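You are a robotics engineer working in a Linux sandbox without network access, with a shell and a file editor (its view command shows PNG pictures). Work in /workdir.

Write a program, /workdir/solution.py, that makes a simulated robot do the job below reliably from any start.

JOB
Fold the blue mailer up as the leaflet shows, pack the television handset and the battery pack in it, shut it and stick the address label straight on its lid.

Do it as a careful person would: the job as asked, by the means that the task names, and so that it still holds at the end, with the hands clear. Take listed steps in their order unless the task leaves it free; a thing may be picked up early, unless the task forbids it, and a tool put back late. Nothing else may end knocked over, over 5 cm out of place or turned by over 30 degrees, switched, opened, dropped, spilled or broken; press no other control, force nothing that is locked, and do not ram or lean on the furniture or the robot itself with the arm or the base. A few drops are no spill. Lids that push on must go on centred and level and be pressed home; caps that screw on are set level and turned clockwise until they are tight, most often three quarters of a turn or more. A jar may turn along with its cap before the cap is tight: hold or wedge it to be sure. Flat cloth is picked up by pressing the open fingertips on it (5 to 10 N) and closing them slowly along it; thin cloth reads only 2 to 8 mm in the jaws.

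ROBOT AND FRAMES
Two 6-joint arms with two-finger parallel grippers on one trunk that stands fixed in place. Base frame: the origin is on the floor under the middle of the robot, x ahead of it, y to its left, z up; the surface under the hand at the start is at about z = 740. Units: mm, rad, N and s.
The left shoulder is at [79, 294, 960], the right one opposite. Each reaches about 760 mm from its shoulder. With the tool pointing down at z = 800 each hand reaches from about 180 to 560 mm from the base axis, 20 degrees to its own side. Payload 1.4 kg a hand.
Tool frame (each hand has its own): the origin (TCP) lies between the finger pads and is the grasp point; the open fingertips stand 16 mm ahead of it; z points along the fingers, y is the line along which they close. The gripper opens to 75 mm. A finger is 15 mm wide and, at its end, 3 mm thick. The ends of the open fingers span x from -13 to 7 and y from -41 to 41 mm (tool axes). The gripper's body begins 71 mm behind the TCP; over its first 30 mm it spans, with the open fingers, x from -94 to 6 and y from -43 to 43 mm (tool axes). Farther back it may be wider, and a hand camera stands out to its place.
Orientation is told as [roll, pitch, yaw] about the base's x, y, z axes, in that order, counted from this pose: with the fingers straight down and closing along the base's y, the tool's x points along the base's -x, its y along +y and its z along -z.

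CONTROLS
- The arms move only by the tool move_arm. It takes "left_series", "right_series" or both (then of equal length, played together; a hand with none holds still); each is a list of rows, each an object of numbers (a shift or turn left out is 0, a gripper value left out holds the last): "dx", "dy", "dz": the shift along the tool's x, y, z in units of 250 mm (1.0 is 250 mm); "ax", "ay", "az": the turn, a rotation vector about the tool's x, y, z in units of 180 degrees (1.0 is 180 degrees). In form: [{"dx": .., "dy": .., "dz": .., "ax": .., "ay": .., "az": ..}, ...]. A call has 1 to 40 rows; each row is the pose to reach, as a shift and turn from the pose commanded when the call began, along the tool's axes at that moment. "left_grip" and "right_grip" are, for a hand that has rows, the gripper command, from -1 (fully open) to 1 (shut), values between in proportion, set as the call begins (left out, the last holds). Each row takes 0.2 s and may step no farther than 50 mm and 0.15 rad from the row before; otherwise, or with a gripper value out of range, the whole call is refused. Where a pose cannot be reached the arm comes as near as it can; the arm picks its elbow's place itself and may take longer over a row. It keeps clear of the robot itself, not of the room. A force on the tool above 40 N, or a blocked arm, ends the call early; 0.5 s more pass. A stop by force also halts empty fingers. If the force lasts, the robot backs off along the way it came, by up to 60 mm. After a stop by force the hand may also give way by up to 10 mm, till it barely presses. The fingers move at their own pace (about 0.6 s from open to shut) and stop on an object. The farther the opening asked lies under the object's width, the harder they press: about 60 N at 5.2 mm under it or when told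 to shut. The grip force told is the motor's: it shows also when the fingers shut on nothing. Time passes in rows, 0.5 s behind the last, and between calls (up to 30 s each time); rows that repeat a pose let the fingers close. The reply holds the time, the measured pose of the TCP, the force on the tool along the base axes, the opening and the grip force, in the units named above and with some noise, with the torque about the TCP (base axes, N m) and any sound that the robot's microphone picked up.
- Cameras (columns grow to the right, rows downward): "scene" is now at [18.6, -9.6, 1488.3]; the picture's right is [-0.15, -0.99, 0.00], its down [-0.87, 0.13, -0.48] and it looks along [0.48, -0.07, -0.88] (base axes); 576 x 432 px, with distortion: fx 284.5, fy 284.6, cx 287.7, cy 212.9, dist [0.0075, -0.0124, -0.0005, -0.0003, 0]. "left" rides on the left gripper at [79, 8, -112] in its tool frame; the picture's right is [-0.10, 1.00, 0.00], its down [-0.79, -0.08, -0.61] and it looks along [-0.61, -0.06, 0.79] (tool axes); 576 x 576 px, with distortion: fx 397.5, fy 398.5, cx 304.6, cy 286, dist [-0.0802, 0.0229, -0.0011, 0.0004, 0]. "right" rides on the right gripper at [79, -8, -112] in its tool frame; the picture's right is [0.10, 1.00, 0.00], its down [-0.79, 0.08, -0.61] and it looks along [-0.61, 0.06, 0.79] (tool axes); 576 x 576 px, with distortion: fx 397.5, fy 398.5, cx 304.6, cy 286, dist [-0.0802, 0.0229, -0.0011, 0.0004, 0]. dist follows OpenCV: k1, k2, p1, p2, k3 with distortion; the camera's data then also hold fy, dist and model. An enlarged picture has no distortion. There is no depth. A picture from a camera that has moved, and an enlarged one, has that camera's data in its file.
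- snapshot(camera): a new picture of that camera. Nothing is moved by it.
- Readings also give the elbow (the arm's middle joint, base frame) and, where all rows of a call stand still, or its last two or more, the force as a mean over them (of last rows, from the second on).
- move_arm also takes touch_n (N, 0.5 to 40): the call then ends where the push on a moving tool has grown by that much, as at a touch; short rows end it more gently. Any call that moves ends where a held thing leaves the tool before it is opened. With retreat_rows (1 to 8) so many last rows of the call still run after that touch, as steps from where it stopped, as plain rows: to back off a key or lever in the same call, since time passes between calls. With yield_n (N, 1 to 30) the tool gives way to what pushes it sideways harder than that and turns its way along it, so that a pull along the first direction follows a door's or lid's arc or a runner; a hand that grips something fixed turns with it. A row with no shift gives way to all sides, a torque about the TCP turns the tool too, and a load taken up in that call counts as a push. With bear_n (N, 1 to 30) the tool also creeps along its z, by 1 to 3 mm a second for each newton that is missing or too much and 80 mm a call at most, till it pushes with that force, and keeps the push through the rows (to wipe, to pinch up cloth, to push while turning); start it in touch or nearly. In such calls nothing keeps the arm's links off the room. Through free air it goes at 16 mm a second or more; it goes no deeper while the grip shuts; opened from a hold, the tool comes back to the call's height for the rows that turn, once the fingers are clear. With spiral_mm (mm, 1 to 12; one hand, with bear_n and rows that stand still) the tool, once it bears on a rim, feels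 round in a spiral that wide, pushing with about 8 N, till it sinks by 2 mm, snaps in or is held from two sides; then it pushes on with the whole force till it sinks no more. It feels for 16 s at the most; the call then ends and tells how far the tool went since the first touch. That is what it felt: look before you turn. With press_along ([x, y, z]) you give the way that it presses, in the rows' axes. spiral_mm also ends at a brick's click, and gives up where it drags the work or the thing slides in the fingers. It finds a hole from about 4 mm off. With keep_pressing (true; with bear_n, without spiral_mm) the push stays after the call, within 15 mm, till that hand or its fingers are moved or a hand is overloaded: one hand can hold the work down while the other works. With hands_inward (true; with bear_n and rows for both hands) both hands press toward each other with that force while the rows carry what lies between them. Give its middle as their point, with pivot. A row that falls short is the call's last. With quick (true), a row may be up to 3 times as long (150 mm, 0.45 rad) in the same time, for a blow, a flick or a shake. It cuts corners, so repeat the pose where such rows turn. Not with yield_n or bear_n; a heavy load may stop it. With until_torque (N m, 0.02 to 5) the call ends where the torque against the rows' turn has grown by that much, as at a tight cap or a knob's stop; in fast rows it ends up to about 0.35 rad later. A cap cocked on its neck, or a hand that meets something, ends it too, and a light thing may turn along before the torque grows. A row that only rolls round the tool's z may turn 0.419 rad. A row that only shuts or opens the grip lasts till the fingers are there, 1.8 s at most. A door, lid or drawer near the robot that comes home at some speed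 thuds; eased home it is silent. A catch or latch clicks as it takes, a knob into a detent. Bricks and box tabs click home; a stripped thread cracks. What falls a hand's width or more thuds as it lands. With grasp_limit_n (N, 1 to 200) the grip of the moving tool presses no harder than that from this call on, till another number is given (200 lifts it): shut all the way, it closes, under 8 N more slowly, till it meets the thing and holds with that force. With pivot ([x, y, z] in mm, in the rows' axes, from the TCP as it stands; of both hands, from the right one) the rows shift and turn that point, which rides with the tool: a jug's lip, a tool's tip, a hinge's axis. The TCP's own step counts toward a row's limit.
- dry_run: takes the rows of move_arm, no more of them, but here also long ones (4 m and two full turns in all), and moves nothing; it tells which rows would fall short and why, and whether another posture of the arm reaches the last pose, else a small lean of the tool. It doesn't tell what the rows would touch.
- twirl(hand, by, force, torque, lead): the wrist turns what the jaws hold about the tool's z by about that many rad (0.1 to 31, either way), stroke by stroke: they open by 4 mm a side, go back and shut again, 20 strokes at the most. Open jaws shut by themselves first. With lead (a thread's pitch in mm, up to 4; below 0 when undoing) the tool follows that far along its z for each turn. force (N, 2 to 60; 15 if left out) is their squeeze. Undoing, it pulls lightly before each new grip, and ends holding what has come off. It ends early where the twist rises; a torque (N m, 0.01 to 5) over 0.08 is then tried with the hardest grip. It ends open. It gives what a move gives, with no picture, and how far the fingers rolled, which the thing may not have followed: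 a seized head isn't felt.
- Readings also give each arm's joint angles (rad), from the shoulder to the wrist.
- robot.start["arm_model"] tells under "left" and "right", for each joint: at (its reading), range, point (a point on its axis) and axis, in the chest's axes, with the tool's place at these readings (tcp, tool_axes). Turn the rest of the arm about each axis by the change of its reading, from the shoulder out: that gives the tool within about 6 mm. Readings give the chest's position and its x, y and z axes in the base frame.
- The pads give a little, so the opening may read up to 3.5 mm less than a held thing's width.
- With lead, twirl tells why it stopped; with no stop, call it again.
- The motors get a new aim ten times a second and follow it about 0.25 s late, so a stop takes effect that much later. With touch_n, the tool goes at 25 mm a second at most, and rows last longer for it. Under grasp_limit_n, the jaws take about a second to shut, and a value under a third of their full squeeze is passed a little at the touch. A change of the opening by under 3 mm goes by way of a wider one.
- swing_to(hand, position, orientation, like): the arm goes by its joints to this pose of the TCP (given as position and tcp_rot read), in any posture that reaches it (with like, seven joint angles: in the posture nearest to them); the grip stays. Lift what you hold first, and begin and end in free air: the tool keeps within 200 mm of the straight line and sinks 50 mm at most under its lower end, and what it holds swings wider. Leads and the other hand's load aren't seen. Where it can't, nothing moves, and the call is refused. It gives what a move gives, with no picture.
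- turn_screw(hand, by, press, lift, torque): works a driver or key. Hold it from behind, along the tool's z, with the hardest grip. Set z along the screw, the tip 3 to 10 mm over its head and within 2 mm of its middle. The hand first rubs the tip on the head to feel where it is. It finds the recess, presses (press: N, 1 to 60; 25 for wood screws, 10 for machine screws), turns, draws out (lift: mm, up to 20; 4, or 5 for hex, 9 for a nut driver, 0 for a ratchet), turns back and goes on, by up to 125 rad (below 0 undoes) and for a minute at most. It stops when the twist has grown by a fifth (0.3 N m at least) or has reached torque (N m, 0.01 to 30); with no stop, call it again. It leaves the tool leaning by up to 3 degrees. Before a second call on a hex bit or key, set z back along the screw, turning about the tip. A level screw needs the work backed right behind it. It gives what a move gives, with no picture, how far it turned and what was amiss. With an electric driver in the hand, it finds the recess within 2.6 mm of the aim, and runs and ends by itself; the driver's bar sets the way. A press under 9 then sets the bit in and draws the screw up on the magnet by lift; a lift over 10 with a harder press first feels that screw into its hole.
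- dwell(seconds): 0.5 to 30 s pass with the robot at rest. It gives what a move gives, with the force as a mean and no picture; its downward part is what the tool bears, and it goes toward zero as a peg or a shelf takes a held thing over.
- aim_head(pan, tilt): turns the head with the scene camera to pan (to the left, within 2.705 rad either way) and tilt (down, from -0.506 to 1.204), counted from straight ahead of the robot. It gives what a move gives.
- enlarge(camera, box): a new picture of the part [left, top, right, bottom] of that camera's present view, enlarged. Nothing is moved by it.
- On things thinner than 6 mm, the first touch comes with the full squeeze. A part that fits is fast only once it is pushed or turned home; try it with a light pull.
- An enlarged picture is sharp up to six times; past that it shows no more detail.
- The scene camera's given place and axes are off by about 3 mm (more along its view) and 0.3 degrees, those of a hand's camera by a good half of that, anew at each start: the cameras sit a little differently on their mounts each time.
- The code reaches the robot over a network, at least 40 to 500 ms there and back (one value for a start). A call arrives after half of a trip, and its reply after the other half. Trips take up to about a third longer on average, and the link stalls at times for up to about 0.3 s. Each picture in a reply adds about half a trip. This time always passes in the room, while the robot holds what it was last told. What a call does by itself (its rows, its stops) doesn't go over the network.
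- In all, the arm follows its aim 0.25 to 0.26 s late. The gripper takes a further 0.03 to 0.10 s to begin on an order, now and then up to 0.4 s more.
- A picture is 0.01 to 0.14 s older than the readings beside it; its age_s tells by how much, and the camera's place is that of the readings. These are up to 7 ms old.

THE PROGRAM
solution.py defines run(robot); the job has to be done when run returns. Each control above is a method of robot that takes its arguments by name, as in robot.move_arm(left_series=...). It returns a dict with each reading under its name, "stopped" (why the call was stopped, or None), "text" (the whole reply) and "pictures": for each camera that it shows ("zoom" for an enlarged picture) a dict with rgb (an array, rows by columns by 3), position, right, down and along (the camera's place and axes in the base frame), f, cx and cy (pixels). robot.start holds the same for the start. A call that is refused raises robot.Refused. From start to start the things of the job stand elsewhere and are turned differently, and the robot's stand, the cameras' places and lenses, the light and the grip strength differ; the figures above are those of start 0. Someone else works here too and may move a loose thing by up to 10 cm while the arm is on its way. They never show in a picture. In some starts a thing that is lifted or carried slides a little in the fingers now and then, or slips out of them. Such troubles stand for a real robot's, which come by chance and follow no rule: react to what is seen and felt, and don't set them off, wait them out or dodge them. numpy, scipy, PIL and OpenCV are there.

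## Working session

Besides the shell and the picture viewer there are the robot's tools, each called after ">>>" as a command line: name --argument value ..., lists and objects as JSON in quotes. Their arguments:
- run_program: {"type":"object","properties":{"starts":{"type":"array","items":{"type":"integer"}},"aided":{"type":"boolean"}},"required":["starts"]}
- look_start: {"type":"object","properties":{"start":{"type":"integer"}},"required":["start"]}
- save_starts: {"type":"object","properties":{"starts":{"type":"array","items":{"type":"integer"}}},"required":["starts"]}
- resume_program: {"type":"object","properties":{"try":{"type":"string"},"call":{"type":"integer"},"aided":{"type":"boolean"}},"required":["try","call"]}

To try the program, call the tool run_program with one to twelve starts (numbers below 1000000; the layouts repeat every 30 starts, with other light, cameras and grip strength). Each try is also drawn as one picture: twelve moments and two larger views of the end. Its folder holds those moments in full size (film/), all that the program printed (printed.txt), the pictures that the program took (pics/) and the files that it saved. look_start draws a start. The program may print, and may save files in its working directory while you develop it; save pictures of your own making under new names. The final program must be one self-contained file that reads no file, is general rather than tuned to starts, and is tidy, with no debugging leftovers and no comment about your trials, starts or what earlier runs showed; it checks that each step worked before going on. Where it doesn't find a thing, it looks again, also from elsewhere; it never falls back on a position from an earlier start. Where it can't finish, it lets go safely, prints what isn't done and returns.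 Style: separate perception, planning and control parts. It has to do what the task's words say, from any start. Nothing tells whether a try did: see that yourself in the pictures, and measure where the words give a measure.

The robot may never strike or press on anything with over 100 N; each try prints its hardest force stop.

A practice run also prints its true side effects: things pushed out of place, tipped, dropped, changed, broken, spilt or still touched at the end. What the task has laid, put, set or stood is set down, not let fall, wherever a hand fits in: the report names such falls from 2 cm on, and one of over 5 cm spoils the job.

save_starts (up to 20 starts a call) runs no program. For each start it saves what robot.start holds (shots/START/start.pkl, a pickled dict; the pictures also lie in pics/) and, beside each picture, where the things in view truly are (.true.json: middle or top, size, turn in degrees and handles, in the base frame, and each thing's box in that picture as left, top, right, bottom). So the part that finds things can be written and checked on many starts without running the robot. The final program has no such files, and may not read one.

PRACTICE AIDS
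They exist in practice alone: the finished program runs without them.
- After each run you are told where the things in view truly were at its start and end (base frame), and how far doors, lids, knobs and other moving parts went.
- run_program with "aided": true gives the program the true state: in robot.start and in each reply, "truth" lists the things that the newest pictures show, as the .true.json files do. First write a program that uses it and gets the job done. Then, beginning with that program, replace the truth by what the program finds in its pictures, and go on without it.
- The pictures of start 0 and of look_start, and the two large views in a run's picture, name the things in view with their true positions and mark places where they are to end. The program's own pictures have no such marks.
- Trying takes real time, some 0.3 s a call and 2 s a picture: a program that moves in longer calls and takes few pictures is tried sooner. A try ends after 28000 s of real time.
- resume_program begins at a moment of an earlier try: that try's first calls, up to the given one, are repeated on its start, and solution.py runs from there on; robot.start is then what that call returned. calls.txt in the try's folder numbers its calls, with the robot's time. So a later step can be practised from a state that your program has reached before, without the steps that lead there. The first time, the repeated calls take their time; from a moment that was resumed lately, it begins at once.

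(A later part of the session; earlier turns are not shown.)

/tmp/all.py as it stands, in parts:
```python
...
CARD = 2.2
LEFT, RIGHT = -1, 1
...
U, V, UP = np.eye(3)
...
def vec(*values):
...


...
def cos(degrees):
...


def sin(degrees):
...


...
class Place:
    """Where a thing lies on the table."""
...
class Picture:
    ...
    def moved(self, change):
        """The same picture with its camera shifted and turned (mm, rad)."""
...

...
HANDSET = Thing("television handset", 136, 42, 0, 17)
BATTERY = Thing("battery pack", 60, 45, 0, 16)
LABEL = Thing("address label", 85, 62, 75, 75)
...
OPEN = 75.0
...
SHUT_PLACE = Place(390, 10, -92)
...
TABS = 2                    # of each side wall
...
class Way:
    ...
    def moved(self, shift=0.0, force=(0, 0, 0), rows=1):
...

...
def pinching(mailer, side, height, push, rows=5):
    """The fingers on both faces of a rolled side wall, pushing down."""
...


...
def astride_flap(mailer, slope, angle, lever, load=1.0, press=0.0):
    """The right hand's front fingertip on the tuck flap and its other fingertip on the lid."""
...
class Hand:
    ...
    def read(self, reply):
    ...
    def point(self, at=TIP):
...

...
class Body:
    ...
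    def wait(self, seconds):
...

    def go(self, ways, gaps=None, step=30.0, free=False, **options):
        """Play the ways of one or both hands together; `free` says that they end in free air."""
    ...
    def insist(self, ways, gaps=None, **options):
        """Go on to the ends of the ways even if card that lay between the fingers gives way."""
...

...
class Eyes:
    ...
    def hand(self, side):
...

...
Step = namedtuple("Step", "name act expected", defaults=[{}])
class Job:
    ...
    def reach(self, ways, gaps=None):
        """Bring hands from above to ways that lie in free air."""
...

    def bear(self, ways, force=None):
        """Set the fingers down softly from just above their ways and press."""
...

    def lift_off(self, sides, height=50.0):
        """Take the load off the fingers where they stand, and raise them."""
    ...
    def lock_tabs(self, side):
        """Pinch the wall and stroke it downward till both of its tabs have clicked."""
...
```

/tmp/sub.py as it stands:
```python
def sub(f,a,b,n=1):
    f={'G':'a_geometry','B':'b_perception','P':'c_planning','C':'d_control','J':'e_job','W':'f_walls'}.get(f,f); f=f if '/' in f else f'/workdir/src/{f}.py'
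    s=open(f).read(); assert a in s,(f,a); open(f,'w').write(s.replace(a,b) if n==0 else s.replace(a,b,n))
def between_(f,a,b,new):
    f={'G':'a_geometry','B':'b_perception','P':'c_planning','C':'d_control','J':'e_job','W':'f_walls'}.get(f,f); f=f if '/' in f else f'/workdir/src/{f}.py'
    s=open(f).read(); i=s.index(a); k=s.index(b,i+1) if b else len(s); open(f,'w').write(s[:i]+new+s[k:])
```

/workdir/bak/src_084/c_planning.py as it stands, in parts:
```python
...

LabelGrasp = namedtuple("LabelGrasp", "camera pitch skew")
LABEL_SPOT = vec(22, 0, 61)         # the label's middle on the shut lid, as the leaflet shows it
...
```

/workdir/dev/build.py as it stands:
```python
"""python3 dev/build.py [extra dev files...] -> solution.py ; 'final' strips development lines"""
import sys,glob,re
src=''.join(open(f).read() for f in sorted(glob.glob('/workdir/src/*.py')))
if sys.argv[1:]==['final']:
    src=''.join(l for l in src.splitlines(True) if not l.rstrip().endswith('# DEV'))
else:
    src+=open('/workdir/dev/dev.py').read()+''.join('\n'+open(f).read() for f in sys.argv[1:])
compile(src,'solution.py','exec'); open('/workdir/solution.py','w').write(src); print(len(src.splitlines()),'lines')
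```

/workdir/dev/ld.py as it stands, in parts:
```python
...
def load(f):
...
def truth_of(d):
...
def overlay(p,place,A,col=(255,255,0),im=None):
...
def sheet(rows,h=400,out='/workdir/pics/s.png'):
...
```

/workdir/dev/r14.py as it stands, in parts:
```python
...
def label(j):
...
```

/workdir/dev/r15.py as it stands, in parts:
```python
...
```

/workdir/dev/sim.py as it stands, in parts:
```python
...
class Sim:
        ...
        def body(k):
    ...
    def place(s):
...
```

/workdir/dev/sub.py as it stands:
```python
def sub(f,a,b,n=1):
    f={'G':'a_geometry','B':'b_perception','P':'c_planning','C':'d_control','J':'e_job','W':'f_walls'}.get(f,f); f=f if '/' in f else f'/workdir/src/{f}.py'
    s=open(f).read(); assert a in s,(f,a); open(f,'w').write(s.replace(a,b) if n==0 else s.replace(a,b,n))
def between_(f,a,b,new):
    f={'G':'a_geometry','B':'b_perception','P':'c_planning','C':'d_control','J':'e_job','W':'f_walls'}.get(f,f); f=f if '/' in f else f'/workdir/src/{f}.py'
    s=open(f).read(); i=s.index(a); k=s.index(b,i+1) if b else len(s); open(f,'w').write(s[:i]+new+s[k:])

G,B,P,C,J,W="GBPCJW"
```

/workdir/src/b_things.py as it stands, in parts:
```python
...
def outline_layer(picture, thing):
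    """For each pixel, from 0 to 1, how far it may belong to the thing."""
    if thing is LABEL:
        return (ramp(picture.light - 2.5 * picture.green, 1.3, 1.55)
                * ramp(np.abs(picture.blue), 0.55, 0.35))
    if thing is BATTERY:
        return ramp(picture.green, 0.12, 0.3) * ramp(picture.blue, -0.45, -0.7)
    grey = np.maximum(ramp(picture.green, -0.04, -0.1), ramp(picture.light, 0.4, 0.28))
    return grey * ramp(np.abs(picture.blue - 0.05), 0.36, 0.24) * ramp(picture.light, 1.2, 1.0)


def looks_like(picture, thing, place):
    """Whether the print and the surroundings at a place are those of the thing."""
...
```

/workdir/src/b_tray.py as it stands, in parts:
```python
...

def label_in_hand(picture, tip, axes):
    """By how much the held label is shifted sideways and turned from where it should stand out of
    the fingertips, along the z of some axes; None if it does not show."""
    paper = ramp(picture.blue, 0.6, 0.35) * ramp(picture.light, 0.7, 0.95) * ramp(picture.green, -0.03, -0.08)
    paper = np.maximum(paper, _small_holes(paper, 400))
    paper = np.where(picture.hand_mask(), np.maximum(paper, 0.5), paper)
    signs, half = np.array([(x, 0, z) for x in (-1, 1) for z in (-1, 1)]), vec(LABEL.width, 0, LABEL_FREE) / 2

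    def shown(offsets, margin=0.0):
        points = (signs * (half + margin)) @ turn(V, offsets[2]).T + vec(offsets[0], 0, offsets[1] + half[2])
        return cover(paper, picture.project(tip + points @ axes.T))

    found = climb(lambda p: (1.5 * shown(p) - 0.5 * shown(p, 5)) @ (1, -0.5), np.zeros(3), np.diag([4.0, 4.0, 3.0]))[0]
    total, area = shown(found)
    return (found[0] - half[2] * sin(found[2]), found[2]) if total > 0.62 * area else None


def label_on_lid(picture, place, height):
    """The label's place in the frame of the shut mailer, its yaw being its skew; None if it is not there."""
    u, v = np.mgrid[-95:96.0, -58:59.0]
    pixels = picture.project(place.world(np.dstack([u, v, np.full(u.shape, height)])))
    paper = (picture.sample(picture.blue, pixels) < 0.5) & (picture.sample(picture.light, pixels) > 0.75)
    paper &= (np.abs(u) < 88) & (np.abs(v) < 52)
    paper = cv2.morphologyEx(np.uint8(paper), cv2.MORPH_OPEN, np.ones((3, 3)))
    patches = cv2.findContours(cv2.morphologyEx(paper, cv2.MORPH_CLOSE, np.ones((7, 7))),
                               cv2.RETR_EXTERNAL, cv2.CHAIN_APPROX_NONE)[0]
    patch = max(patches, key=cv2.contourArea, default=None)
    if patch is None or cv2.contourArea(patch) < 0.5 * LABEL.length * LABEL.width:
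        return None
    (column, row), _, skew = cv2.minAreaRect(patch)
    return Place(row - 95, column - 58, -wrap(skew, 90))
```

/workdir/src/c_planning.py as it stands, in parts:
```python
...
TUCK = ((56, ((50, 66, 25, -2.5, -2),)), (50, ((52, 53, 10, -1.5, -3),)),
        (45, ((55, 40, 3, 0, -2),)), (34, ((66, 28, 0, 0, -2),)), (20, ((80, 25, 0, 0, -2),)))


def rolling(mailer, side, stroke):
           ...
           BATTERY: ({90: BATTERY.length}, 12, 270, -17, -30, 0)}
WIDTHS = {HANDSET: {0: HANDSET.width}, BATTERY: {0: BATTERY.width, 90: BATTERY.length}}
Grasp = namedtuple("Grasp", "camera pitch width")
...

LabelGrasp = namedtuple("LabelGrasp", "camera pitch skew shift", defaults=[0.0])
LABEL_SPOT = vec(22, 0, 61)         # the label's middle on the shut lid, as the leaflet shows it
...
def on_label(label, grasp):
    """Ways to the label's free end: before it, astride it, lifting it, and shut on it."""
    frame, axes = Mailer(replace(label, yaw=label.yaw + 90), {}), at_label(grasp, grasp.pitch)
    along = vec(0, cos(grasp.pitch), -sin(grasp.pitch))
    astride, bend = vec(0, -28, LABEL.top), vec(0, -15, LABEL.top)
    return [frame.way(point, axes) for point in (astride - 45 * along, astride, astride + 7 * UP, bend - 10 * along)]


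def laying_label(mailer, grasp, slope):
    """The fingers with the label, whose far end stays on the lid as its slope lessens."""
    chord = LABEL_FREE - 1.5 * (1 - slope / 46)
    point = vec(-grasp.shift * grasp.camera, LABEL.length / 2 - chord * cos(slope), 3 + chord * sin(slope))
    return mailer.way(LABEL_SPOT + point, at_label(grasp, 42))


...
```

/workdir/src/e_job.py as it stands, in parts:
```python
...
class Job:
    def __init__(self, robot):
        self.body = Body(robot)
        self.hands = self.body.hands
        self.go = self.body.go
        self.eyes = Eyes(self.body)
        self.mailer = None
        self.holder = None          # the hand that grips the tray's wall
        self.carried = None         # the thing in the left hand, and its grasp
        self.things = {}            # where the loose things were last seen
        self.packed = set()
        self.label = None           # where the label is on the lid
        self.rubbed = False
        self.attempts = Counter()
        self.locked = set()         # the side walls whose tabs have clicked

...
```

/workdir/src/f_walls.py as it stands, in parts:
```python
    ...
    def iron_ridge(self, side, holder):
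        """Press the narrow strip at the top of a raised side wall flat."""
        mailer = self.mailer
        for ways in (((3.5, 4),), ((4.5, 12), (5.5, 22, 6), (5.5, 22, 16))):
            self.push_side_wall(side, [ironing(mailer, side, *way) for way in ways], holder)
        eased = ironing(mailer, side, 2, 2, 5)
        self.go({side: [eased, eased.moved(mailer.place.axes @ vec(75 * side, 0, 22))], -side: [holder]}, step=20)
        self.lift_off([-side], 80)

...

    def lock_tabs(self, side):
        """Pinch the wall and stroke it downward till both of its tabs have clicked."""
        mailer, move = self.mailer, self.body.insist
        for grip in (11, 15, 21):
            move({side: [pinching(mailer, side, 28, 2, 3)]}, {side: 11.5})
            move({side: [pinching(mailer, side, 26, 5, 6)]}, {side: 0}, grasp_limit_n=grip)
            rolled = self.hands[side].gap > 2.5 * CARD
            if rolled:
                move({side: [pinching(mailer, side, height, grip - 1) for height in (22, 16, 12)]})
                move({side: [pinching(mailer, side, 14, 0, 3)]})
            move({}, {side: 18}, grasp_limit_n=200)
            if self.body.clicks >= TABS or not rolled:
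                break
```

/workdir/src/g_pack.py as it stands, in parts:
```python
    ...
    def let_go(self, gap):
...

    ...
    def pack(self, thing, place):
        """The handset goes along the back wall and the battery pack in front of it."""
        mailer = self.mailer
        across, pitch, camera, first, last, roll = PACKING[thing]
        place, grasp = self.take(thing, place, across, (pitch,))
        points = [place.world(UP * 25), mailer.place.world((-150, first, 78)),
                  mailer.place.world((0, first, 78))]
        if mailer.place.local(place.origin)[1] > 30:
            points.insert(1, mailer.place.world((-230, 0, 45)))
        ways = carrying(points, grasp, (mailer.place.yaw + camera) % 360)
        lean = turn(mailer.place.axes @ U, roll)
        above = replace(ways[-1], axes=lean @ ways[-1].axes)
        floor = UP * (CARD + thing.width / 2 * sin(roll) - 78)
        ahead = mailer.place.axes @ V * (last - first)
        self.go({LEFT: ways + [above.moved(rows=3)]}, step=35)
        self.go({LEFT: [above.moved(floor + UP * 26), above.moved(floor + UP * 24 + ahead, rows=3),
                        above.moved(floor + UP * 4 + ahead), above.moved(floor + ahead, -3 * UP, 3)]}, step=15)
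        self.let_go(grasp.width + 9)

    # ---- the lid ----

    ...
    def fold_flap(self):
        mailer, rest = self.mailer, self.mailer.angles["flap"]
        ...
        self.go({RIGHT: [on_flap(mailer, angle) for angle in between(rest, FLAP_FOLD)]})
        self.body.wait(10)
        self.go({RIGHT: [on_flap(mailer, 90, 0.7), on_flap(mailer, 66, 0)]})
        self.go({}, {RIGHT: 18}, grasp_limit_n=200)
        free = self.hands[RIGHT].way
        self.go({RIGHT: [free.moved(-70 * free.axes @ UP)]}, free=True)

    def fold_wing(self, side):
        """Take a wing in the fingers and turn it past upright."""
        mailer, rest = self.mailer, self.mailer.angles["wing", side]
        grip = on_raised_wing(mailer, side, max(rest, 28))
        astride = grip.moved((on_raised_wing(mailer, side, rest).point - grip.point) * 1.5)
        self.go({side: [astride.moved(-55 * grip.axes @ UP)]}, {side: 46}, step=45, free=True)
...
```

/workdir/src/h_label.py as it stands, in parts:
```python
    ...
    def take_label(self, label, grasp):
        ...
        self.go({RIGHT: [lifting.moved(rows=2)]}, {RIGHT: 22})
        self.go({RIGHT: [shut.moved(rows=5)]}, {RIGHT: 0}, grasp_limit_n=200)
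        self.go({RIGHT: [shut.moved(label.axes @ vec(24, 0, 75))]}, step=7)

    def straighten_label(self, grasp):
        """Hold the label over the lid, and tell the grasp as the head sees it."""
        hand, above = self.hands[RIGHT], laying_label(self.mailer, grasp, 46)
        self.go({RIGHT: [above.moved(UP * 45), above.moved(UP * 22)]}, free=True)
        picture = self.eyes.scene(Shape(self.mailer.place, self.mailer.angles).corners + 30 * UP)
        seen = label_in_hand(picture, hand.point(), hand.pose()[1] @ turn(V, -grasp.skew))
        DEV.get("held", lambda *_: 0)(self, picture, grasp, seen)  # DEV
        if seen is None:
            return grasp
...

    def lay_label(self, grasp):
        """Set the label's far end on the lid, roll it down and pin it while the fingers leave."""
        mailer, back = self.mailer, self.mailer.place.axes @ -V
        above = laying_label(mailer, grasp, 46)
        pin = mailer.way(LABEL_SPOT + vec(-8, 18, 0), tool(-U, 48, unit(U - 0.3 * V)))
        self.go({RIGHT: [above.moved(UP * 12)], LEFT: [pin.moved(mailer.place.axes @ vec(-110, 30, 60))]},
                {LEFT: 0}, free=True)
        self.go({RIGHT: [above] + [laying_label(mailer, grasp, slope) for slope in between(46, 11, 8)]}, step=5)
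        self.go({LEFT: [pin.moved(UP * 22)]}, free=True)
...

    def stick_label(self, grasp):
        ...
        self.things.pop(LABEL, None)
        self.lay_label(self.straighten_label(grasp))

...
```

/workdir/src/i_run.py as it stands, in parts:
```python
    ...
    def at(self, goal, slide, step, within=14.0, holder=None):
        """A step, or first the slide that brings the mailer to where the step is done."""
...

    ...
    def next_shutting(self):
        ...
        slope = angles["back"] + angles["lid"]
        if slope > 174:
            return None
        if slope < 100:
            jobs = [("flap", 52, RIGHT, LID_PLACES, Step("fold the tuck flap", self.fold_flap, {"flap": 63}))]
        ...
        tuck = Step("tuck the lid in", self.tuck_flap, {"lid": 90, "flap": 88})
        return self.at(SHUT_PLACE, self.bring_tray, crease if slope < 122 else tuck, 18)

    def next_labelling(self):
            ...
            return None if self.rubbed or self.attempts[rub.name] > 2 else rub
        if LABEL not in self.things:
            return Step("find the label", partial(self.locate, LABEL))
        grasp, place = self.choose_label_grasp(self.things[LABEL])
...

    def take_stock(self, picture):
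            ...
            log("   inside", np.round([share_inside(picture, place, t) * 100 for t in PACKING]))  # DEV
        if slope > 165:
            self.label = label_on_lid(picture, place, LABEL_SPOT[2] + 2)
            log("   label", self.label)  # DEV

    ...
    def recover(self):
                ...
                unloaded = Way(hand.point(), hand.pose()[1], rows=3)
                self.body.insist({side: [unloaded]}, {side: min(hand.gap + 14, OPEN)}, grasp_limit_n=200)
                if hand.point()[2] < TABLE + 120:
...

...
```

```bash
cd /workdir; cat > /tmp/e86.py <<'EOF'
exec(open('/workdir/dev/sub.py').read())
K='/workdir/src/g_pack.py'; L='/workdir/src/h_label.py'; R='/workdir/src/i_run.py'; T='/workdir/src/b_tray.py'
# battery
sub(K,'''        self.let_go(grasp.width + 9)

    # ---- the lid ----''','''        if thing is BATTERY:
            back = mailer.place.axes @ V
            self.go({LEFT: [self.hands[LEFT].way.moved(back * FLAP_ROOM, back * 1.2 - UP * 0.5, 6)]}, step=4)
            self.go({LEFT: [replace(self.hands[LEFT].way, point=self.hands[LEFT].point(above.at)).moved(force=-UP)]})
        self.let_go(grasp.width + 9)

    # ---- the lid ----''')
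sub(P,'''WIDTHS = {HANDSET''','''FLAP_ROOM = 11.0            # how far the battery pack is then slid back, to leave room for the tuck flap
WIDTHS = {HANDSET''')
sub(K,'''        self.body.wait(10)
        self.lift_off([RIGHT])
''','''        self.body.wait(10)
        self.lift_off([RIGHT])

    def press_lid(self):
        """Press the front of a lid that stands ajar home."""
        way = astride_flap(self.mailer, 180, 80, 0, 0).moved(self.mailer.place.axes @ V * 10)
        self.reach({RIGHT: way.moved(UP * 30)}, {RIGHT: 0})
        self.bear({RIGHT: way}, 24)
        self.body.wait(6)
        self.lift_off([RIGHT])
''')
sub(R,'''        if slope > 174:
            return None
''','''        if slope > 176.5:
            return None
''')
sub(R,'''        return self.at(SHUT_PLACE, self.bring_tray, crease if slope < 122 else tuck, 18)''',
'''        if slope > 165:
            return Step("press the lid home", self.press_lid, {"lid": 90})
        return self.at(SHUT_PLACE, self.bring_tray, crease if slope < 122 else tuck, 18)''')
# label
between_(T,'def label_in_hand','def label_on_lid','')
between_(L,'    def straighten_label','    def lay_label','')
sub(P,'"camera pitch skew shift", defaults=[0.0])','"camera pitch skew")')
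sub(P,'''    point = vec(-grasp.shift * grasp.camera, LABEL.length / 2 - chord * cos(slope), 3 + chord * sin(slope))''',
'''    point = vec(0, LABEL.length / 2 - 6 - chord * cos(slope), 3 + chord * sin(slope))''')
sub(P,'''    return [frame.way(point, axes) for point in (astride - 45 * along, astride, astride + 7 * UP, bend - 10 * along)]''',
'''    shut = bend - (10 + 4 * abs(sin(grasp.skew))) * along
    return [frame.way(point, axes) for point in (astride - 45 * along, astride, astride + 7 * UP, shut)]''')
sub(L,'''        self.go({RIGHT: [shut.moved(rows=5)]}, {RIGHT: 0}, grasp_limit_n=200)
        self.go({RIGHT: [shut.moved(label.axes @ vec(24, 0, 75))]}, step=7)
''','''        self.pinched = grasp
        with suppress(Setback):
            self.go({RIGHT: [shut.moved(rows=5)]}, {RIGHT: 0}, grasp_limit_n=200)
        self.body.insist({RIGHT: [shut.moved(label.axes @ vec(24, 0, 75))]}, {RIGHT: 0}, step=7)
''')
sub(L,'''    def lay_label(self, grasp):
        """Set the label's far end on the lid, roll it down and pin it while the fingers leave."""
        mailer, back = self.mailer, self.mailer.place.axes @ -V
''','''    def lay_label(self):
        """Set the label's far end on the lid, roll it down and pin it while the fingers leave."""
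        mailer, grasp, back = self.mailer, self.pinched, self.mailer.place.axes @ -V
''')
sub(L,'''        self.go({RIGHT: [above.moved(UP * 12)], LEFT: [pin.moved(mailer.place.axes @ vec(-110, 30, 60))]},
                {LEFT: 0}, free=True)
''','''        self.go({RIGHT: [above.moved(UP * 45), above.moved(UP * 22)]}, free=True)
        self.go({RIGHT: [above.moved(UP * 12)], LEFT: [pin.moved(mailer.place.axes @ vec(-110, 30, 60))]},
                {LEFT: 0}, free=True)
        self.pinched = None
''')
sub(L,'self.lay_label(self.straighten_label(grasp))','self.lay_label()')
sub(J,'''        self.label = None           # where''','''        self.pinched = None         # the grasp of the label, while it is in the right hand
        self.label = None           # where''')
sub(R,'''        if LABEL not in self.things:
            return Step("find''','''        if self.pinched:
            return Step("lay the label", self.lay_label)
        if LABEL not in self.things:
            return Step("find''')
sub(R,'''                self.body.insist({side: [unloaded]}, {side: min(hand.gap + 14, OPEN)}, grasp_limit_n=200)''',
'''                gap = 0 if side == RIGHT and self.pinched else min(hand.gap + 14, OPEN)
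                self.body.insist({side: [unloaded]}, {side: gap}, grasp_limit_n=200)''')
# side walls
sub(W,'''        for ways in (((3.5, 4),), ((4.5, 12), (5.5, 22, 6), (5.5, 22, 16))):''',
'''        for ways in (((3.5, 4),), ((4.5, 12), (5.5, 21, 6)), ((5.5, 21, 8, 60), (5.5, 21, 12, 60))):''')
EOF
python3 /tmp/e86.py; grep -n "_small_holes\|cover(" src/*.py; cat /tmp/w1.py /tmp/w2.py /tmp/w3.py; cat /tmp/q1.py /tmp/u1.py
```

```text
src/b_things.py:45:        total, area = cover(mask.astype(np.float32), picture.project(face))
src/b_things.py:58:def cover(layer, polygon):
src/b_things.py:91:    layer = np.maximum(layer, _small_holes(layer, (45 * scale) ** 2))
src/b_things.py:96:        inner, outer = (cover(layer, picture.project(Place(*p).world(corners(thing, margin)))) for margin in (0, 7))
src/b_things.py:102:        total, area = cover(layer, outline)
src/b_things.py:103:        wide_total, wide_area = cover(layer, picture.project(place.world(corners(thing, 10))))
src/b_things.py:113:def _small_holes(layer, largest):
src/i_run.py:141:                self.recover()
src/i_run.py:145:    def recover(self):
src/i_run.py:168:                self.recover()
src/i_run.py:206:        job.recover()
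import re,sys,glob
for f in sorted(glob.glob(sys.argv[1])):
    side=None; cur={}; out=[]
    for l in open(f):
        m=re.match(r'--- (raise|lock|press) the (right|left) wall',l)
        if l.startswith('---'):
            if out: print(f[5:16],' '.join(out)); out=[]
            side=m and m[2][0].upper(); kind=m and m[1]; k=0
            if m: out=[kind+side]
            continue
        if l.startswith('['):
            for a,b in re.findall(r'([RL][oti])=(-?\d+)',l): cur[a]=b
        if not side: continue
        if 'click' in l: out.append('CLICK'*l.count('click'))
        if l.startswith('[') and ('push_side_wall' in l or 'iron' in l or 'lock_tabs' in l):
            k+=1
            h=re.search(r'\|'+side.lower()+r'\[\s*(-?\d+)\s+(-?\d+)\s+(-?\d+)\]',l)
            if (kind=='raise' and k in(2,4,5)) or (kind=='lock' and k in(1,2,3,4,5,6,8,9)): out.append((f'({abs(int(h[1]))},{h[3]})' if h else '')+f"{cur.get(side+'t')}/{cur.get(side+'i')}")
import re,sys,glob
for f in sorted(glob.glob(sys.argv[1])):
    side=None; cur={}; out=[]; k=0
    for l in list(open(f))+['---']:
        m=re.match(r'--- (lock) the (right|left) wall',l)
        if l.startswith('---'):
            if out: print(f[14:16],' '.join(out)); out=[]
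            side=m and m[2][0].upper(); k=0
            if m: out=[side]
            continue
        if l.startswith('['):
            for a,b in re.findall(r'([RL][oti])=(-?\d+)',l): cur[a]=b
        if not side: continue
        if 'click' in l: out.append('C'*l.count('click'))
        if l.startswith('[') and 'lock_tabs' in l:
            h=re.search(r'\|'+side.lower()+r'\[\s*(-?\d+)\s+(-?\d+)\s+(-?\d+)\] P\[\s*(\S+)\s+(\S+)\s+(\S+)\s*\] g(\d+)',l)
            if k%5==0: out.append('|')
            if k%5 in(1,2): out.append((f'z{h[3]} P{-float(h[6]):.0f} g{h[7]} ' if h else '- ')+f"t{cur.get(side+'t')}"+(' >' if k%5==1 else ''))
            k+=1
exec(open('/workdir/dev/h.py').read())
import sys
os.chdir('/tmp')
def setup(top=1.0,inner=1.0,mu=0.55,off=(0,0,0)):
    sim=Sim(WORK_PLACE,mu=(mu,.5,.4)); j=Job(sim); j.park(gaps={1:0,-1:0})
    sim.set_angles({'front':82,'back':81,'lid':-30,('wing',1):20,**{(w+' ear',s):88 for w in('front','back') for s in SIDES}})
    for s in SIDES:
        sim.hl[sim.keys.index(('top',s))]*=top; sim.hl[sim.keys.index(('inner',s))]*=inner
        sim.m.jnt_range[sim.m.joint(nm(('inner',s))).id,1]=np.radians(110)
    sim.run(.5,None); j.look(); return sim,j
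def A(sim,s=1): a=sim.angles(); return '%d/%d/%d'%tuple(a[k,s] for k in('outer','top','inner'))
def iron(self,side,holder,stages):
    mailer=self.mailer; o=[A(SIM)]
    for ways in stages:
        self.push_side_wall(side,[ironing(mailer,side,*way) for way in ways],holder)
        o.append(A(SIM)+str((mailer.place.local(self.hands[side].point())).round().astype(int)[::2])+str((self.hands[side].push()@mailer.place.axes).round()[::2]))
    eased=ironing(mailer,side,2,2,5)
    self.go({side:[eased,eased.moved(mailer.place.axes@vec(75*side,0,22))],-side:[holder]},step=20); self.lift_off([-side],80)
    print('   ',*o,'rest',A(SIM))
if __name__=='__main__':
  log=lambda *a:0
  V_={'old':(((3.5,4),),((4.5,12),(5.5,22,6),(5.5,22,16))),
    'steep62':(((3.5,4),),((4.5,12),(5.5,21,6)),((5.5,21,8,62),(5.5,21,12,62))),
    'steep56':(((3.5,4),),((4.5,12),(5.5,21,6)),((4.5,21,8,56),(4.5,21,12,56)))}
  for top,inner in((1,1),(1.45,1.05)):
    for k,st in V_.items():
        print(top,inner,k); SIM,j=setup(top,inner); j.iron_ridge=lambda s,h:iron(j,s,h,st)
        try: j.raise_side_wall(RIGHT)
        except Setback as e: print(e)
exec(open('/workdir/dev/ld.py').read())
import time,sys
fs=sorted(glob.glob('/workdir/runs/084_start2/look_*.pkl'))
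print(len(fs))
for f in fs[10::3]:
    d,P=load(f); t,A,fresh=truth_of(d)
    pl=Place(**d['prior'][0]); an=d['prior'][1]
    locked={s for s in SIDES if d['got'][1]['outer',s]>80 and d['got'][1]['inner',s]>75}
    t0=time.time()
    place,angles,ag=MailerFit(P,pl,[an,{**an,**d['expected']}],held_by(locked)).solve(0)
    print(f[-8:],locked,round(time.time()-t0,1),np.round([place.x-t.x,place.y-t.y,wrap(place.yaw-t.yaw)],1),round(ag,2),{SHORT[k]:(round(a),round(b)) for k,a,b in zip(CREASES,pack_angles(angles),pack_angles(A)) if k in fresh and abs(a-b)>6})
import re,sys,glob
from collections import Counter
for f in sorted(glob.glob(sys.argv[1])):
    L=open(f).read().split('\n'); st=[re.sub(r' \(call.*','',l[4:]).replace('the ','') for l in L if l.startswith('--- ')]
    c=Counter(s for s in st if not s.startswith('slide')); 
    print(f.split('/')[1], {k:v for k,v in c.items() if v>1 or 'free' in k or 'press' in k},'slides',sum(s.startswith('slide') for s in st),'looks',sum(l.startswith('##') for l in L),'minagree',min([re.search(r'\) (\d\.\d+)',l)[1] for l in L if l.startswith('##')] or ['']))
    step=''
    for l in L:
        if l.startswith('--- '): step=l[4:]
        if l.startswith('!!!') and 'not in view' not in l: print('      ',step,l[:110])
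        if l.startswith('##'):
            bad=[x for x in re.findall(r'(\w+)=(-?\d+)(?:\(t-?\d+\))?!(-?\d+)',l) if abs(int(x[1])-int(x[2]))>17]
            e=re.search(r'err\[(.*?)\]',l); big=e and max(abs(float(x)) for x in e[1].split())>7
            if bad or big: print('      ',step,bad,e[0] if big else '')
```

```bash
cd /workdir; python3 /tmp/w2.py 'runs/085_start*/log.txt' | cut -c1-220 | head -120
```

```text
30 R | z26 P1 g12 t90 > z25 P4 g9 t90 | z27 P1 g12 t69 > z26 P5 g9 t70 CC |
30 L | - t71 > z24 P17 g12 t71 | z26 P0 g11 t69 > z26 P4 g9 t70 CC |
31 R | z25 P4 g8 t69 > z22 P14 g8 t69 | z25 P5 g9 t68 > z22 P18 g9 t70 | z25 P5 g9 t68 > z21 P24 g9 t68
31 R | z22 P3 g9 t66 > z20 P14 g9 t67 | z26 P5 g9 t66 > z22 P19 g9 t68 | z25 P5 g9 t66 > z21 P24 g9 t68
31 R | z21 P2 g9 t66 > z19 P13 g9 t67 | z22 P3 g9 t67 > z19 P17 g9 t68 | z24 P4 g9 t66 > z19 P24 g9 t68
31 R | z22 P3 g9 t67 > z20 P13 g9 t67 | z22 P3 g9 t66 > z19 P17 g9 t68 | z24 P4 g9 t66 > z18 P23 g9 t68
31 R | z21 P3 g9 t65 > z19 P13 g9 t65 | z23 P4 g9 t65 > z20 P18 g9 t67 | z24 P4 g9 t66 > z19 P23 g9 t67
33 R | z31 P6 g12 t72 > z27 P16 g12 t72 | z26 P1 g11 t69 > z26 P5 g9 t70 | z28 P2 g11 t78 > z27 P5 g9 t78 CC |
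33 L | z27 P1 g12 t87 > z26 P5 g9 t87 CC |
34 R | - t76 > z29 P17 g14 t77 | z28 P1 g12 t80 > z27 P4 g9 t69 | z28 P1 g14 t69 > - t69 | z22 P25 g8 t69 > z28 P6 g8 t69
34 R | z24 P4 g9 t69 > z17 P12 g9 t73 | z26 P5 g9 t74 > z21 P18 g9 t80 CC
34 L | - t88 > z27 P6 g8 t88 | z26 P0 g12 t69 > z25 P4 g9 t70 CC |
35 R | - t72 > z27 P16 g13 t72 | z26 P5 g9 t70 > z23 P19 g9 t70 | z27 P1 g12 t69 > z26 P4 g9 t69 |
35 R | - t70 > z20 P13 g9 t70 | z25 P5 g9 t70 > z21 P18 g9 t76 | z23 P4 g9 t75 > z18 P23 g9 t75
35 L | - t73 > z26 P18 g13 t73 | z26 P4 g9 t70 > - t70 | z26 P5 g8 t70 > z21 P27 g8 t70
35 L | z24 P-0 g12 t73 > z24 P4 g9 t71 | z23 P-1 g12 t69 > z23 P4 g9 t70 | z23 P0 g12 t69 > z24 P5 g9 t70 |
35 L | z21 P1 g9 t70 > - t70 | z23 P4 g9 t70 > z21 P20 g9 t70 CC
37 R | - t74 > z25 P15 g14 t74 | z27 P2 g12 t76 > z26 P6 g9 t69 CC |
37 L | z27 P1 g11 t89 > z27 P6 g9 t69 CC |
39 R | - t74 > z30 P17 g14 t74 | z28 P1 g11 t74 > z27 P5 g9 t74 CC |
39 L | - t71 > z25 P17 g13 t71 | z25 P3 g9 t69 > z23 P20 g9 t70 | z26 P4 g8 t69 > z21 P26 g8 t70
39 L | z24 P-0 g12 t74 > z23 P4 g9 t74 CC |
40 R | z27 P5 g9 t70 > z19 P12 g10 t78 | z22 P3 g9 t77 > z19 P17 g9 t77 CC
40 L | z28 P2 g12 t88 > z28 P6 g10 t69 CC |
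41 R | - t70 > z24 P15 g12 t70 | z27 P1 g12 t71 > z26 P4 g9 t69 | z24 P1 g11 t75 > z23 P4 g8 t75 |
41 L | z27 P1 g11 t88 > z27 P5 g9 t73 | z25 P0 g12 t74 > z24 P5 g9 t74 CC |
43 R | z30 P2 g12 t76 > z29 P6 g10 t69 | z22 P-0 g12 t76 > z21 P3 g9 t76 CC |
43 L | z27 P2 g11 t90 > z26 P6 g9 t70 | z25 P1 g12 t69 > z25 P5 g9 t70 CC |
44 R | - t74 > z27 P16 g14 t75 | z28 P2 g11 t69 > z27 P5 g9 t70 | z29 P2 g14 t69 > z28 P2 g12 t70 | z29 P6 g18 t69 >
44 R | z22 P3 g9 t68 > z19 P13 g9 t71 | z23 P4 g9 t70 > z20 P18 g9 t75 | z22 P3 g9 t75 > z17 P22 g9 t79
44 L | z28 P5 g12 t71 > z24 P17 g12 t71 | z26 P4 g9 t69 > z23 P20 g9 t69 | z26 P0 g12 t71 > z25 P4 g8 t71 |
44 L | z24 P3 g9 t69 > z20 P15 g9 t77 | z24 P4 g9 t76 > z20 P19 g9 t76 CC
47 R | z31 P2 g12 t76 > z30 P6 g9 t76 | z33 P4 g12 t70 > z32 P7 g9 t69 | z33 P3 g14 t68 > z29 P2 g14 t70 | z29 P6 g18 t68 >
47 R | - t70 > z21 P14 g9 t72 | z25 P5 g9 t72 > z21 P18 g9 t75 | z25 P4 g9 t75 > z19 P24 g9 t75 CC
47 L | z27 P0 g12 t88 > z27 P5 g9 t88 CC |
```

```bash
cd /workdir; cat > /tmp/e86b.py <<'EOF'
exec(open('/workdir/dev/sub.py').read())
between_(W,'    def lock_tabs',None,'''    def lock_tabs(self, side):
        """Pinch the wall together, then stroke it downward till both of its tabs have clicked."""
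        mailer, move = self.mailer, self.body.insist
        for grip, push in PINCHES:
            move({side: [pinching(mailer, side, 28, 0, 3)]}, {side: 11.5})
            move({side: [pinching(mailer, side, 27, min(push, 4), 6)]}, {side: 0}, grasp_limit_n=grip)
            rolled = self.hands[side].gap > 2.5 * CARD
            if rolled and push > 0 and self.body.clicks < TABS:
                move({side: [pinching(mailer, side, height, push) for height in (22, 16, 12)]})
                move({side: [pinching(mailer, side, 14, 0, 3)]})
            move({}, {side: 17}, grasp_limit_n=200)
            move({side: [pinching(mailer, side, 28, 0, 2)]})
            if self.body.clicks >= TABS or not rolled:
                break
''')
sub(P,'''(20, ((80, 25, 0, 0, -2),)))
''','''(20, ((80, 25, 0, 0, -2),)))
PINCHES = ((20, -2), (11, 16), (13, 19), (16, 22), (20, 25))    # of a rolled wall: the squeeze and the push down
''')
EOF
python3 /tmp/e86b.py; cat dev/ld.py; for r in 33:0379 39:0451 40:0352 44:0437 43:0372; do s=${r%:*}; n=${r#*:}; echo == $s; ls runs/085_start$s/look_0* | awk -F_ '{print $NF}' | tr '\n' ' '; echo; grep -n "^##\|^---\|^!!!" runs/085_start$s/log.txt | sed -n '/pack the battery/,/find the label/p' | cut -c1-170; done
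```

```text
exec(open('/workdir/dev/h.py').read())
import pickle,glob
def load(f):
    d=pickle.load(open(f,'rb')); P=[]
    for p in d['pictures']:
        q=Picture(dict(p['data'],rgb=cv2.imdecode(p['png'],1))); q.position,q.axes=p['position'],p['axes']; q.hands=[(*a,g) for a,g in d['hands'].values()]; P.append(q)
    return d,P
def truth_of(d):
    T=d['truth']; t=T['blue mailer']; b=d['bias'] or (0,0,0)
    A={k:T.get('blue mailer '+n,{'now':0.0})['now'] for k,n in TRUTHNAME.items()}
    fresh={k for k,n in TRUTHNAME.items() if T.get('blue mailer '+n,{}).get('n',-1)>d['n0']}
    if d.get('frames'):
        T_,E_=Place(*d['frames'][:3]),Place(*d['frames'][3:]); return Place(*E_.world(T_.local(vec(*t['centre'])))[:2],t['yaw']+E_.yaw-T_.yaw),A,fresh
    return Place(t['centre'][0]+b[0],t['centre'][1]+b[1],t['yaw']+b[2]),A,fresh
def overlay(p,place,A,col=(255,255,0),im=None):
    im=np.clip(p.rgb,0,255).astype(np.uint8).copy() if im is None else im; F=panel_frames(A)
    for k,q in PANELS.items():
        px=p.project(place.world(q.outline@F[k][0].T+F[k][1])); cv2.polylines(im,[np.round(px*16).astype(np.int32)],True,col,1,cv2.LINE_AA,4)
    return im
def sheet(rows,h=400,out='/workdir/pics/s.png'):
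    R=[np.hstack([cv2.resize(i,(int(i.shape[1]*h/i.shape[0]),h),interpolation=cv2.INTER_AREA) for i in r]) for r in rows]; w=max(r.shape[1] for r in R)
    Image.fromarray(np.vstack([np.pad(r,((0,0),(0,w-r.shape[1]),(0,0))) for r in R])).save(out)
== 33
0089.pkl 0105.pkl 0118.pkl 0134.pkl 0150.pkl 0167.pkl 0178.pkl 0202.pkl 0213.pkl 0237.pkl 0253.pkl 0286.pkl 0302.pkl 0325.pkl 0342.pkl 0359.pkl 0367.pkl 0378.pkl 0383.pkl 0394.pkl 0399.pkl 0407.pkl 0415.pkl 0422.pkl 0433.pkl 0438.pkl 0446.pkl 0454.pkl 0465.pkl 0480.pkl 0487.pkl 0498.pkl 0518.pkl 0527.pkl 
164:--- pack the battery pack (call 343)
170:## (412,70,-91) 0.98 err[ 4.1 -0.5  0.9] Rw=12!19 Lw=-6!0
175:--- slide the mailer to fold the tuck flap (call 360)
177:## (401,72,-121) 0.96 err[ 3.1 -1.5  1.1] B=90!82 L=-42!-33 F=90!83 Rw=18 Lw=-6!0
179:--- fold the tuck flap (call 367)
180:## (401,74,-121) 0.95 B=90!83 L=-40!-30 F=90!83 T=66
183:--- slide the mailer to turn the right wing (call 379)
185:## (396,52,-93) 0.96 B=90!83 L=-40!-30 F=90!83 Rw=-18!19
186:!!! mended Rw
188:--- turn the right wing (call 383)
191:## (396,52,-93) 0.96 err[3.1 0.  0.5] B=90!83 L=-41!-32 F=90!83 Rw=59
194:--- slide the mailer to crease the right wing (call 395)
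196:## (400,72,-121) 0.95 err[ 2.6 -1.5  0.9] B=90!83 L=-43!-32 F=90!83 T=68
198:--- crease the right wing (call 399)
204:## (398,75,-121) 0.95 B=90!83 L=-46!-34 F=90!83 Rw=92
207:--- slide the mailer to turn the left wing (call 408)
209:## (384,14,-92) 0.95
211:--- slide the mailer to turn the left wing (call 415)
213:## (396,-28,-87) 0.94 tilt1 B=90!83 L=-45!-33 F=90!83 Rw=102!92 Lw=-12
215:--- turn the left wing (call 422)
216:## (396,-30,-86) 0.94 tilt1 B=90!83 L=-46!-35 F=90!83 Rw=102!92 Lw=60
219:--- slide the mailer to crease the left wing (call 434)
221:## (400,-50,-58) 0.93 B=90!83 L=-48!-35 F=90!83 T=69 Rw=96
223:--- crease the left wing (call 438)
229:## (402,-54,-58) 0.92 tilt1 B=90!83 L=-48!-34 F=90!83 Lw=92
232:--- slide the mailer to crease the lid (call 447)
234:## (389,6,-92) 0.94 Lw=96
236:--- crease the lid (call 454)
237:## (389,5,-92) 0.99 L=50 T=60 Rw=91 Lw=91
239:--- tuck the lid in (call 466)
246:## (389,5,-92) 0.97 L=92 T=111 Rw=84 Lw=81!92
249:--- find the label (call 481)
== 39
0109.pkl 0125.pkl 0134.pkl 0151.pkl 0160.pkl 0175.pkl 0188.pkl 0199.pkl 0223.pkl 0234.pkl 0258.pkl 0276.pkl 0289.pkl 0317.pkl 0333.pkl 0363.pkl 0374.pkl 0397.pkl 0414.pkl 0431.pkl 0439.pkl 0450.pkl 0455.pkl 0466.pkl 0471.pkl 0481.pkl 0490.pkl 0497.pkl 0508.pkl 0513.pkl 0521.pkl 0529.pkl 0540.pkl 0555.pkl 0564.pkl 0577.pkl 0597.pkl 0606.pkl 
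223:--- pack the battery pack (call 415)
229:## (403,63,-90) 0.99
234:--- slide the mailer to fold the tuck flap (call 432)
236:## (402,70,-121) 0.99 err[ 3.2 -1.9 -0.4] L=-49!-42
238:--- fold the tuck flap (call 439)
239:## (401,74,-121) 0.96 L=-49!-38 T=68 Lw=-1
242:--- slide the mailer to turn the right wing (call 451)
244:## (397,52,-93) 0.97 L=-45!-38 T=63 Rw=-17!21
245:!!! mended Rw
247:--- turn the right wing (call 455)
250:## (396,52,-92) 0.97 L=-46!-39 Rw=60
253:--- slide the mailer to crease the right wing (call 467)
255:## (400,71,-121) 0.96 L=-49!-39 T=68
257:--- crease the right wing (call 471)
266:## (398,72,-122) 0.96 L=-52!-42 T=63 Rw=98
269:--- slide the mailer to turn the left wing (call 482)
272:## (386,14,-92) 0.97
274:--- slide the mailer to turn the left wing (call 490)
276:## (394,-24,-87) 0.95 L=-50!-42 Rw=102!95 Lw=-14
278:--- turn the left wing (call 497)
279:## (393,-26,-86) 0.96 L=-52!-43 Rw=103!95 Lw=61
282:--- slide the mailer to crease the left wing (call 509)
284:## (398,-50,-57) 0.97 tilt1 L=-52!-43
286:--- crease the left wing (call 513)
292:## (399,-52,-58) 0.97 tilt1 L=-54!-43 Lw=92
295:--- slide the mailer to crease the lid (call 522)
297:## (390,8,-92) 0.98 Lw=96
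299:--- crease the lid (call 529)
300:## (388,8,-92) 1.00 L=47 Lw=88
302:--- tuck the lid in (call 541)
309:## (388,8,-92) 0.99 L=84 T=86 Rw=84!95 Lw=81!92
312:--- find the label (call 556)
== 40
0087.pkl 0103.pkl 0116.pkl 0132.pkl 0148.pkl 0159.pkl 0183.pkl 0194.pkl 0218.pkl 0234.pkl 0259.pkl 0275.pkl 0298.pkl 0315.pkl 0332.pkl 0340.pkl 0351.pkl 0356.pkl 0367.pkl 0372.pkl 0380.pkl 0388.pkl 0395.pkl 0406.pkl 0411.pkl 0419.pkl 0427.pkl 0438.pkl 0453.pkl 0460.pkl 0473.pkl 0493.pkl 0502.pkl 
143:--- pack the battery pack (call 316)
149:## (402,70,-89) 0.99 err[ 3.6 -0.   0.3] T=1 Rw=17 Lw=-6!0
154:--- slide the mailer to fold the tuck flap (call 333)
156:## (400,70,-121) 0.99 B=90!84 L=-40!-32 F=90!84 T=-4 Lw=-6!0
158:--- fold the tuck flap (call 340)
159:## (401,70,-121) 0.99 B=90!83 L=-40!-28 F=90!83 T=70 Rw=23
162:--- slide the mailer to turn the right wing (call 352)
164:## (396,50,-93) 0.99 B=90!83 L=-37!-28 F=90!83 T=63 Rw=-9!21
165:!!! mended Rw
167:--- turn the right wing (call 356)
169:## (394,50,-93) 0.99 B=90!83 L=-38!-30 F=90!83 Rw=59
172:--- slide the mailer to crease the right wing (call 368)
174:## (398,70,-122) 0.99 B=90!83 L=-42!-30 F=90!83 T=68
176:--- crease the right wing (call 372)
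182:## (399,69,-122) 0.98 err[ 3.1 -2.6  0.3] B=90!83 L=-44!-33 F=90!83 Rw=93
185:--- slide the mailer to turn the left wing (call 381)
187:## (386,12,-92) 0.99 T=65
189:--- slide the mailer to turn the left wing (call 388)
191:## (396,-28,-87) 0.99 B=90!83 L=-43!-33 F=90!83 Rw=101!92 Lw=-10
193:--- turn the left wing (call 395)
194:## (397,-30,-86) 0.99 B=90!83 L=-43!-34 F=90!83 Rw=98!92 Lw=61
197:--- slide the mailer to crease the left wing (call 407)
199:## (400,-52,-58) 1.00 B=90!83 L=-47!-34 F=90!83 T=68
201:--- crease the left wing (call 411)
207:## (402,-54,-58) 0.99 B=90!83 L=-46!-34 F=90!83 Lw=92
210:--- slide the mailer to crease the lid (call 420)
212:## (392,3,-92) 1.00 Lw=96
214:--- crease the lid (call 427)
215:## (392,3,-92) 0.98 L=50 T=60 Rw=91 Lw=91
217:--- tuck the lid in (call 439)
224:## (390,3,-92) 0.99 L=84 T=87 Rw=84!92 Lw=81!93
227:--- find the label (call 454)
== 44
0088.pkl 0104.pkl 0117.pkl 0133.pkl 0149.pkl 0160.pkl 0184.pkl 0195.pkl 0219.pkl 0235.pkl 0269.pkl 0299.pkl 0309.pkl 0325.pkl 0358.pkl 0383.pkl 0400.pkl 0417.pkl 0425.pkl 0436.pkl 0441.pkl 0452.pkl 0457.pkl 0465.pkl 0473.pkl 0480.pkl 0491.pkl 0496.pkl 0504.pkl 0512.pkl 0523.pkl 0538.pkl 0545.pkl 0561.pkl 0583.pkl 0604.pkl 0625.pkl 0646.pkl 
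222:--- pack the battery pack (call 401)
228:## (405,70,-92) 0.96
233:--- slide the mailer to fold the tuck flap (call 418)
235:## (402,70,-122) 0.94 err[ 3.8 -2.  -0. ] tilt1 B=90!84 L=-43!-33 F=90!84
237:--- fold the tuck flap (call 425)
238:## (400,72,-122) 0.99 tilt1 B=90!83 L=-43!-32 F=90!83 T=66
241:--- slide the mailer to turn the right wing (call 437)
243:## (395,50,-93) 0.98 B=90!83 L=-43!-32 F=90!83 Rw=-18!19
244:!!! mended Rw
246:--- turn the right wing (call 441)
249:## (394,50,-93) 0.98 B=90!83 L=-44!-34 F=90!83 Rw=60
252:--- slide the mailer to crease the right wing (call 453)
254:## (395,72,-122) 0.99 B=90!83 L=-49!-34 F=90!83 T=68
256:--- crease the right wing (call 457)
262:## (397,74,-123) 0.99 tilt1 B=90!83 L=-49!-34 F=90!83 Rw=98
265:--- slide the mailer to turn the left wing (call 466)
267:## (386,14,-93) 0.98 L=-44 T=66
269:--- slide the mailer to turn the left wing (call 473)
271:## (394,-26,-87) 0.97 tilt1 B=90!83 L=-44!-34 F=90!83 Rw=103!94 Lw=-12!0
273:--- turn the left wing (call 480)
274:## (394,-28,-86) 0.97 tilt1 B=90!83 L=-46!-34 F=90!83 Rw=102!94 Lw=60
277:--- slide the mailer to crease the left wing (call 492)
279:## (398,-50,-59) 0.95 tilt1 B=90!83 L=-46!-34 F=90!83 Rw=98
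281:--- crease the left wing (call 496)
287:## (400,-54,-58) 0.95 tilt1 B=90!83 L=-46!-34 F=90!83 Lw=92
290:--- slide the mailer to crease the lid (call 505)
292:## (390,8,-92) 0.98 Lw=97
294:--- crease the lid (call 512)
295:## (388,8,-92) 0.98 L=46
297:--- tuck the lid in (call 524)
304:## (388,7,-92) 0.99 L=90 T=112 Rw=84!94 Lw=81!94
307:--- find the label (call 539)
== 43
0078.pkl 0094.pkl 0107.pkl 0123.pkl 0139.pkl 0156.pkl 0167.pkl 0191.pkl 0202.pkl 0226.pkl 0242.pkl 0270.pkl 0286.pkl 0314.pkl 0331.pkl 0348.pkl 0356.pkl 0367.pkl 0372.pkl 0383.pkl 0388.pkl 0398.pkl 0407.pkl 0414.pkl 0425.pkl 0430.pkl 0438.pkl 0446.pkl 0457.pkl 0472.pkl 0479.pkl 0502.pkl 0511.pkl 
170:--- pack the battery pack (call 332)
176:## (410,72,-91) 0.94 err[ 5.3 -0.9  0.5] Lw=-6!0
181:--- slide the mailer to fold the tuck flap (call 349)
183:## (402,72,-121) 0.95 err[ 4.8 -1.9 -0.1] B=90!83 L=-43!-33 F=90!84
185:--- fold the tuck flap (call 356)
186:## (398,74,-121) 0.99 B=90!83 L=-43!-31 F=90!84 T=66 Lw=-6!0
189:--- slide the mailer to turn the right wing (call 368)
191:## (395,52,-92) 0.99 B=90!83 L=-42!-31 F=90!84 Rw=-12 Lw=-6!0
193:--- turn the right wing (call 372)
196:## (394,52,-92) 0.99 B=90!83 L=-44!-34 F=90!84 Rw=60 Lw=134!0
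197:!!! mended Lw
200:--- slide the mailer to crease the right wing (call 384)
202:## (396,74,-121) 0.99 B=90!83 L=-48!-34 F=90!84 Lw=-4
204:--- crease the right wing (call 388)
213:## (394,75,-121) 0.99 B=90!83 L=-48!-35 F=90!84 Rw=99
216:--- slide the mailer to turn the left wing (call 399)
219:## (385,12,-92) 0.99
221:--- slide the mailer to turn the left wing (call 407)
223:## (396,-26,-87) 0.99 tilt1 B=90!83 L=-45!-34 F=90!84 Rw=104!95 Lw=-9!0
225:--- turn the left wing (call 414)
226:## (395,-27,-86) 1.00 tilt1 B=90!83 L=-47!-35 F=90!84 Rw=104!94 Lw=62
229:--- slide the mailer to crease the left wing (call 426)
231:## (402,-48,-58) 0.98 B=90!83 L=-48!-35 F=90!84 Rw=98
233:--- crease the left wing (call 430)
239:## (403,-52,-58) 0.98 B=90!83 L=-48!-34 F=90!84 Lw=92
242:--- slide the mailer to crease the lid (call 439)
244:## (392,8,-92) 0.99 Lw=98
246:--- crease the lid (call 446)
247:## (391,8,-92) 0.99 L=46 T=60
249:--- tuck the lid in (call 458)
256:## (392,8,-92) 0.99 L=93 T=111 Rw=84 Lw=81!93
259:--- find the label (call 473)
```

```bash
cd /workdir; python3 dev/build.py dev/aided.py dev/r15.py; cat > /tmp/x1.py <<'EOF'
exec(open('/workdir/dev/ld.py').read())
rows=[]
for r,n in ((33,383),(43,383)):
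    d,P=load(f'/workdir/runs/085_start{r}/look_{n:04d}.pkl'); t,A,fresh=truth_of(d)
    pl,an=Place(**d['got'][0]),d['got'][1]
    rows.append([np.clip(p.rgb,0,255).astype(np.uint8) for p in P]+[overlay(p,pl,an) for p in P])
sheet(rows,420)
EOF
python3 /tmp/x1.py
```

```text
2714 lines
```

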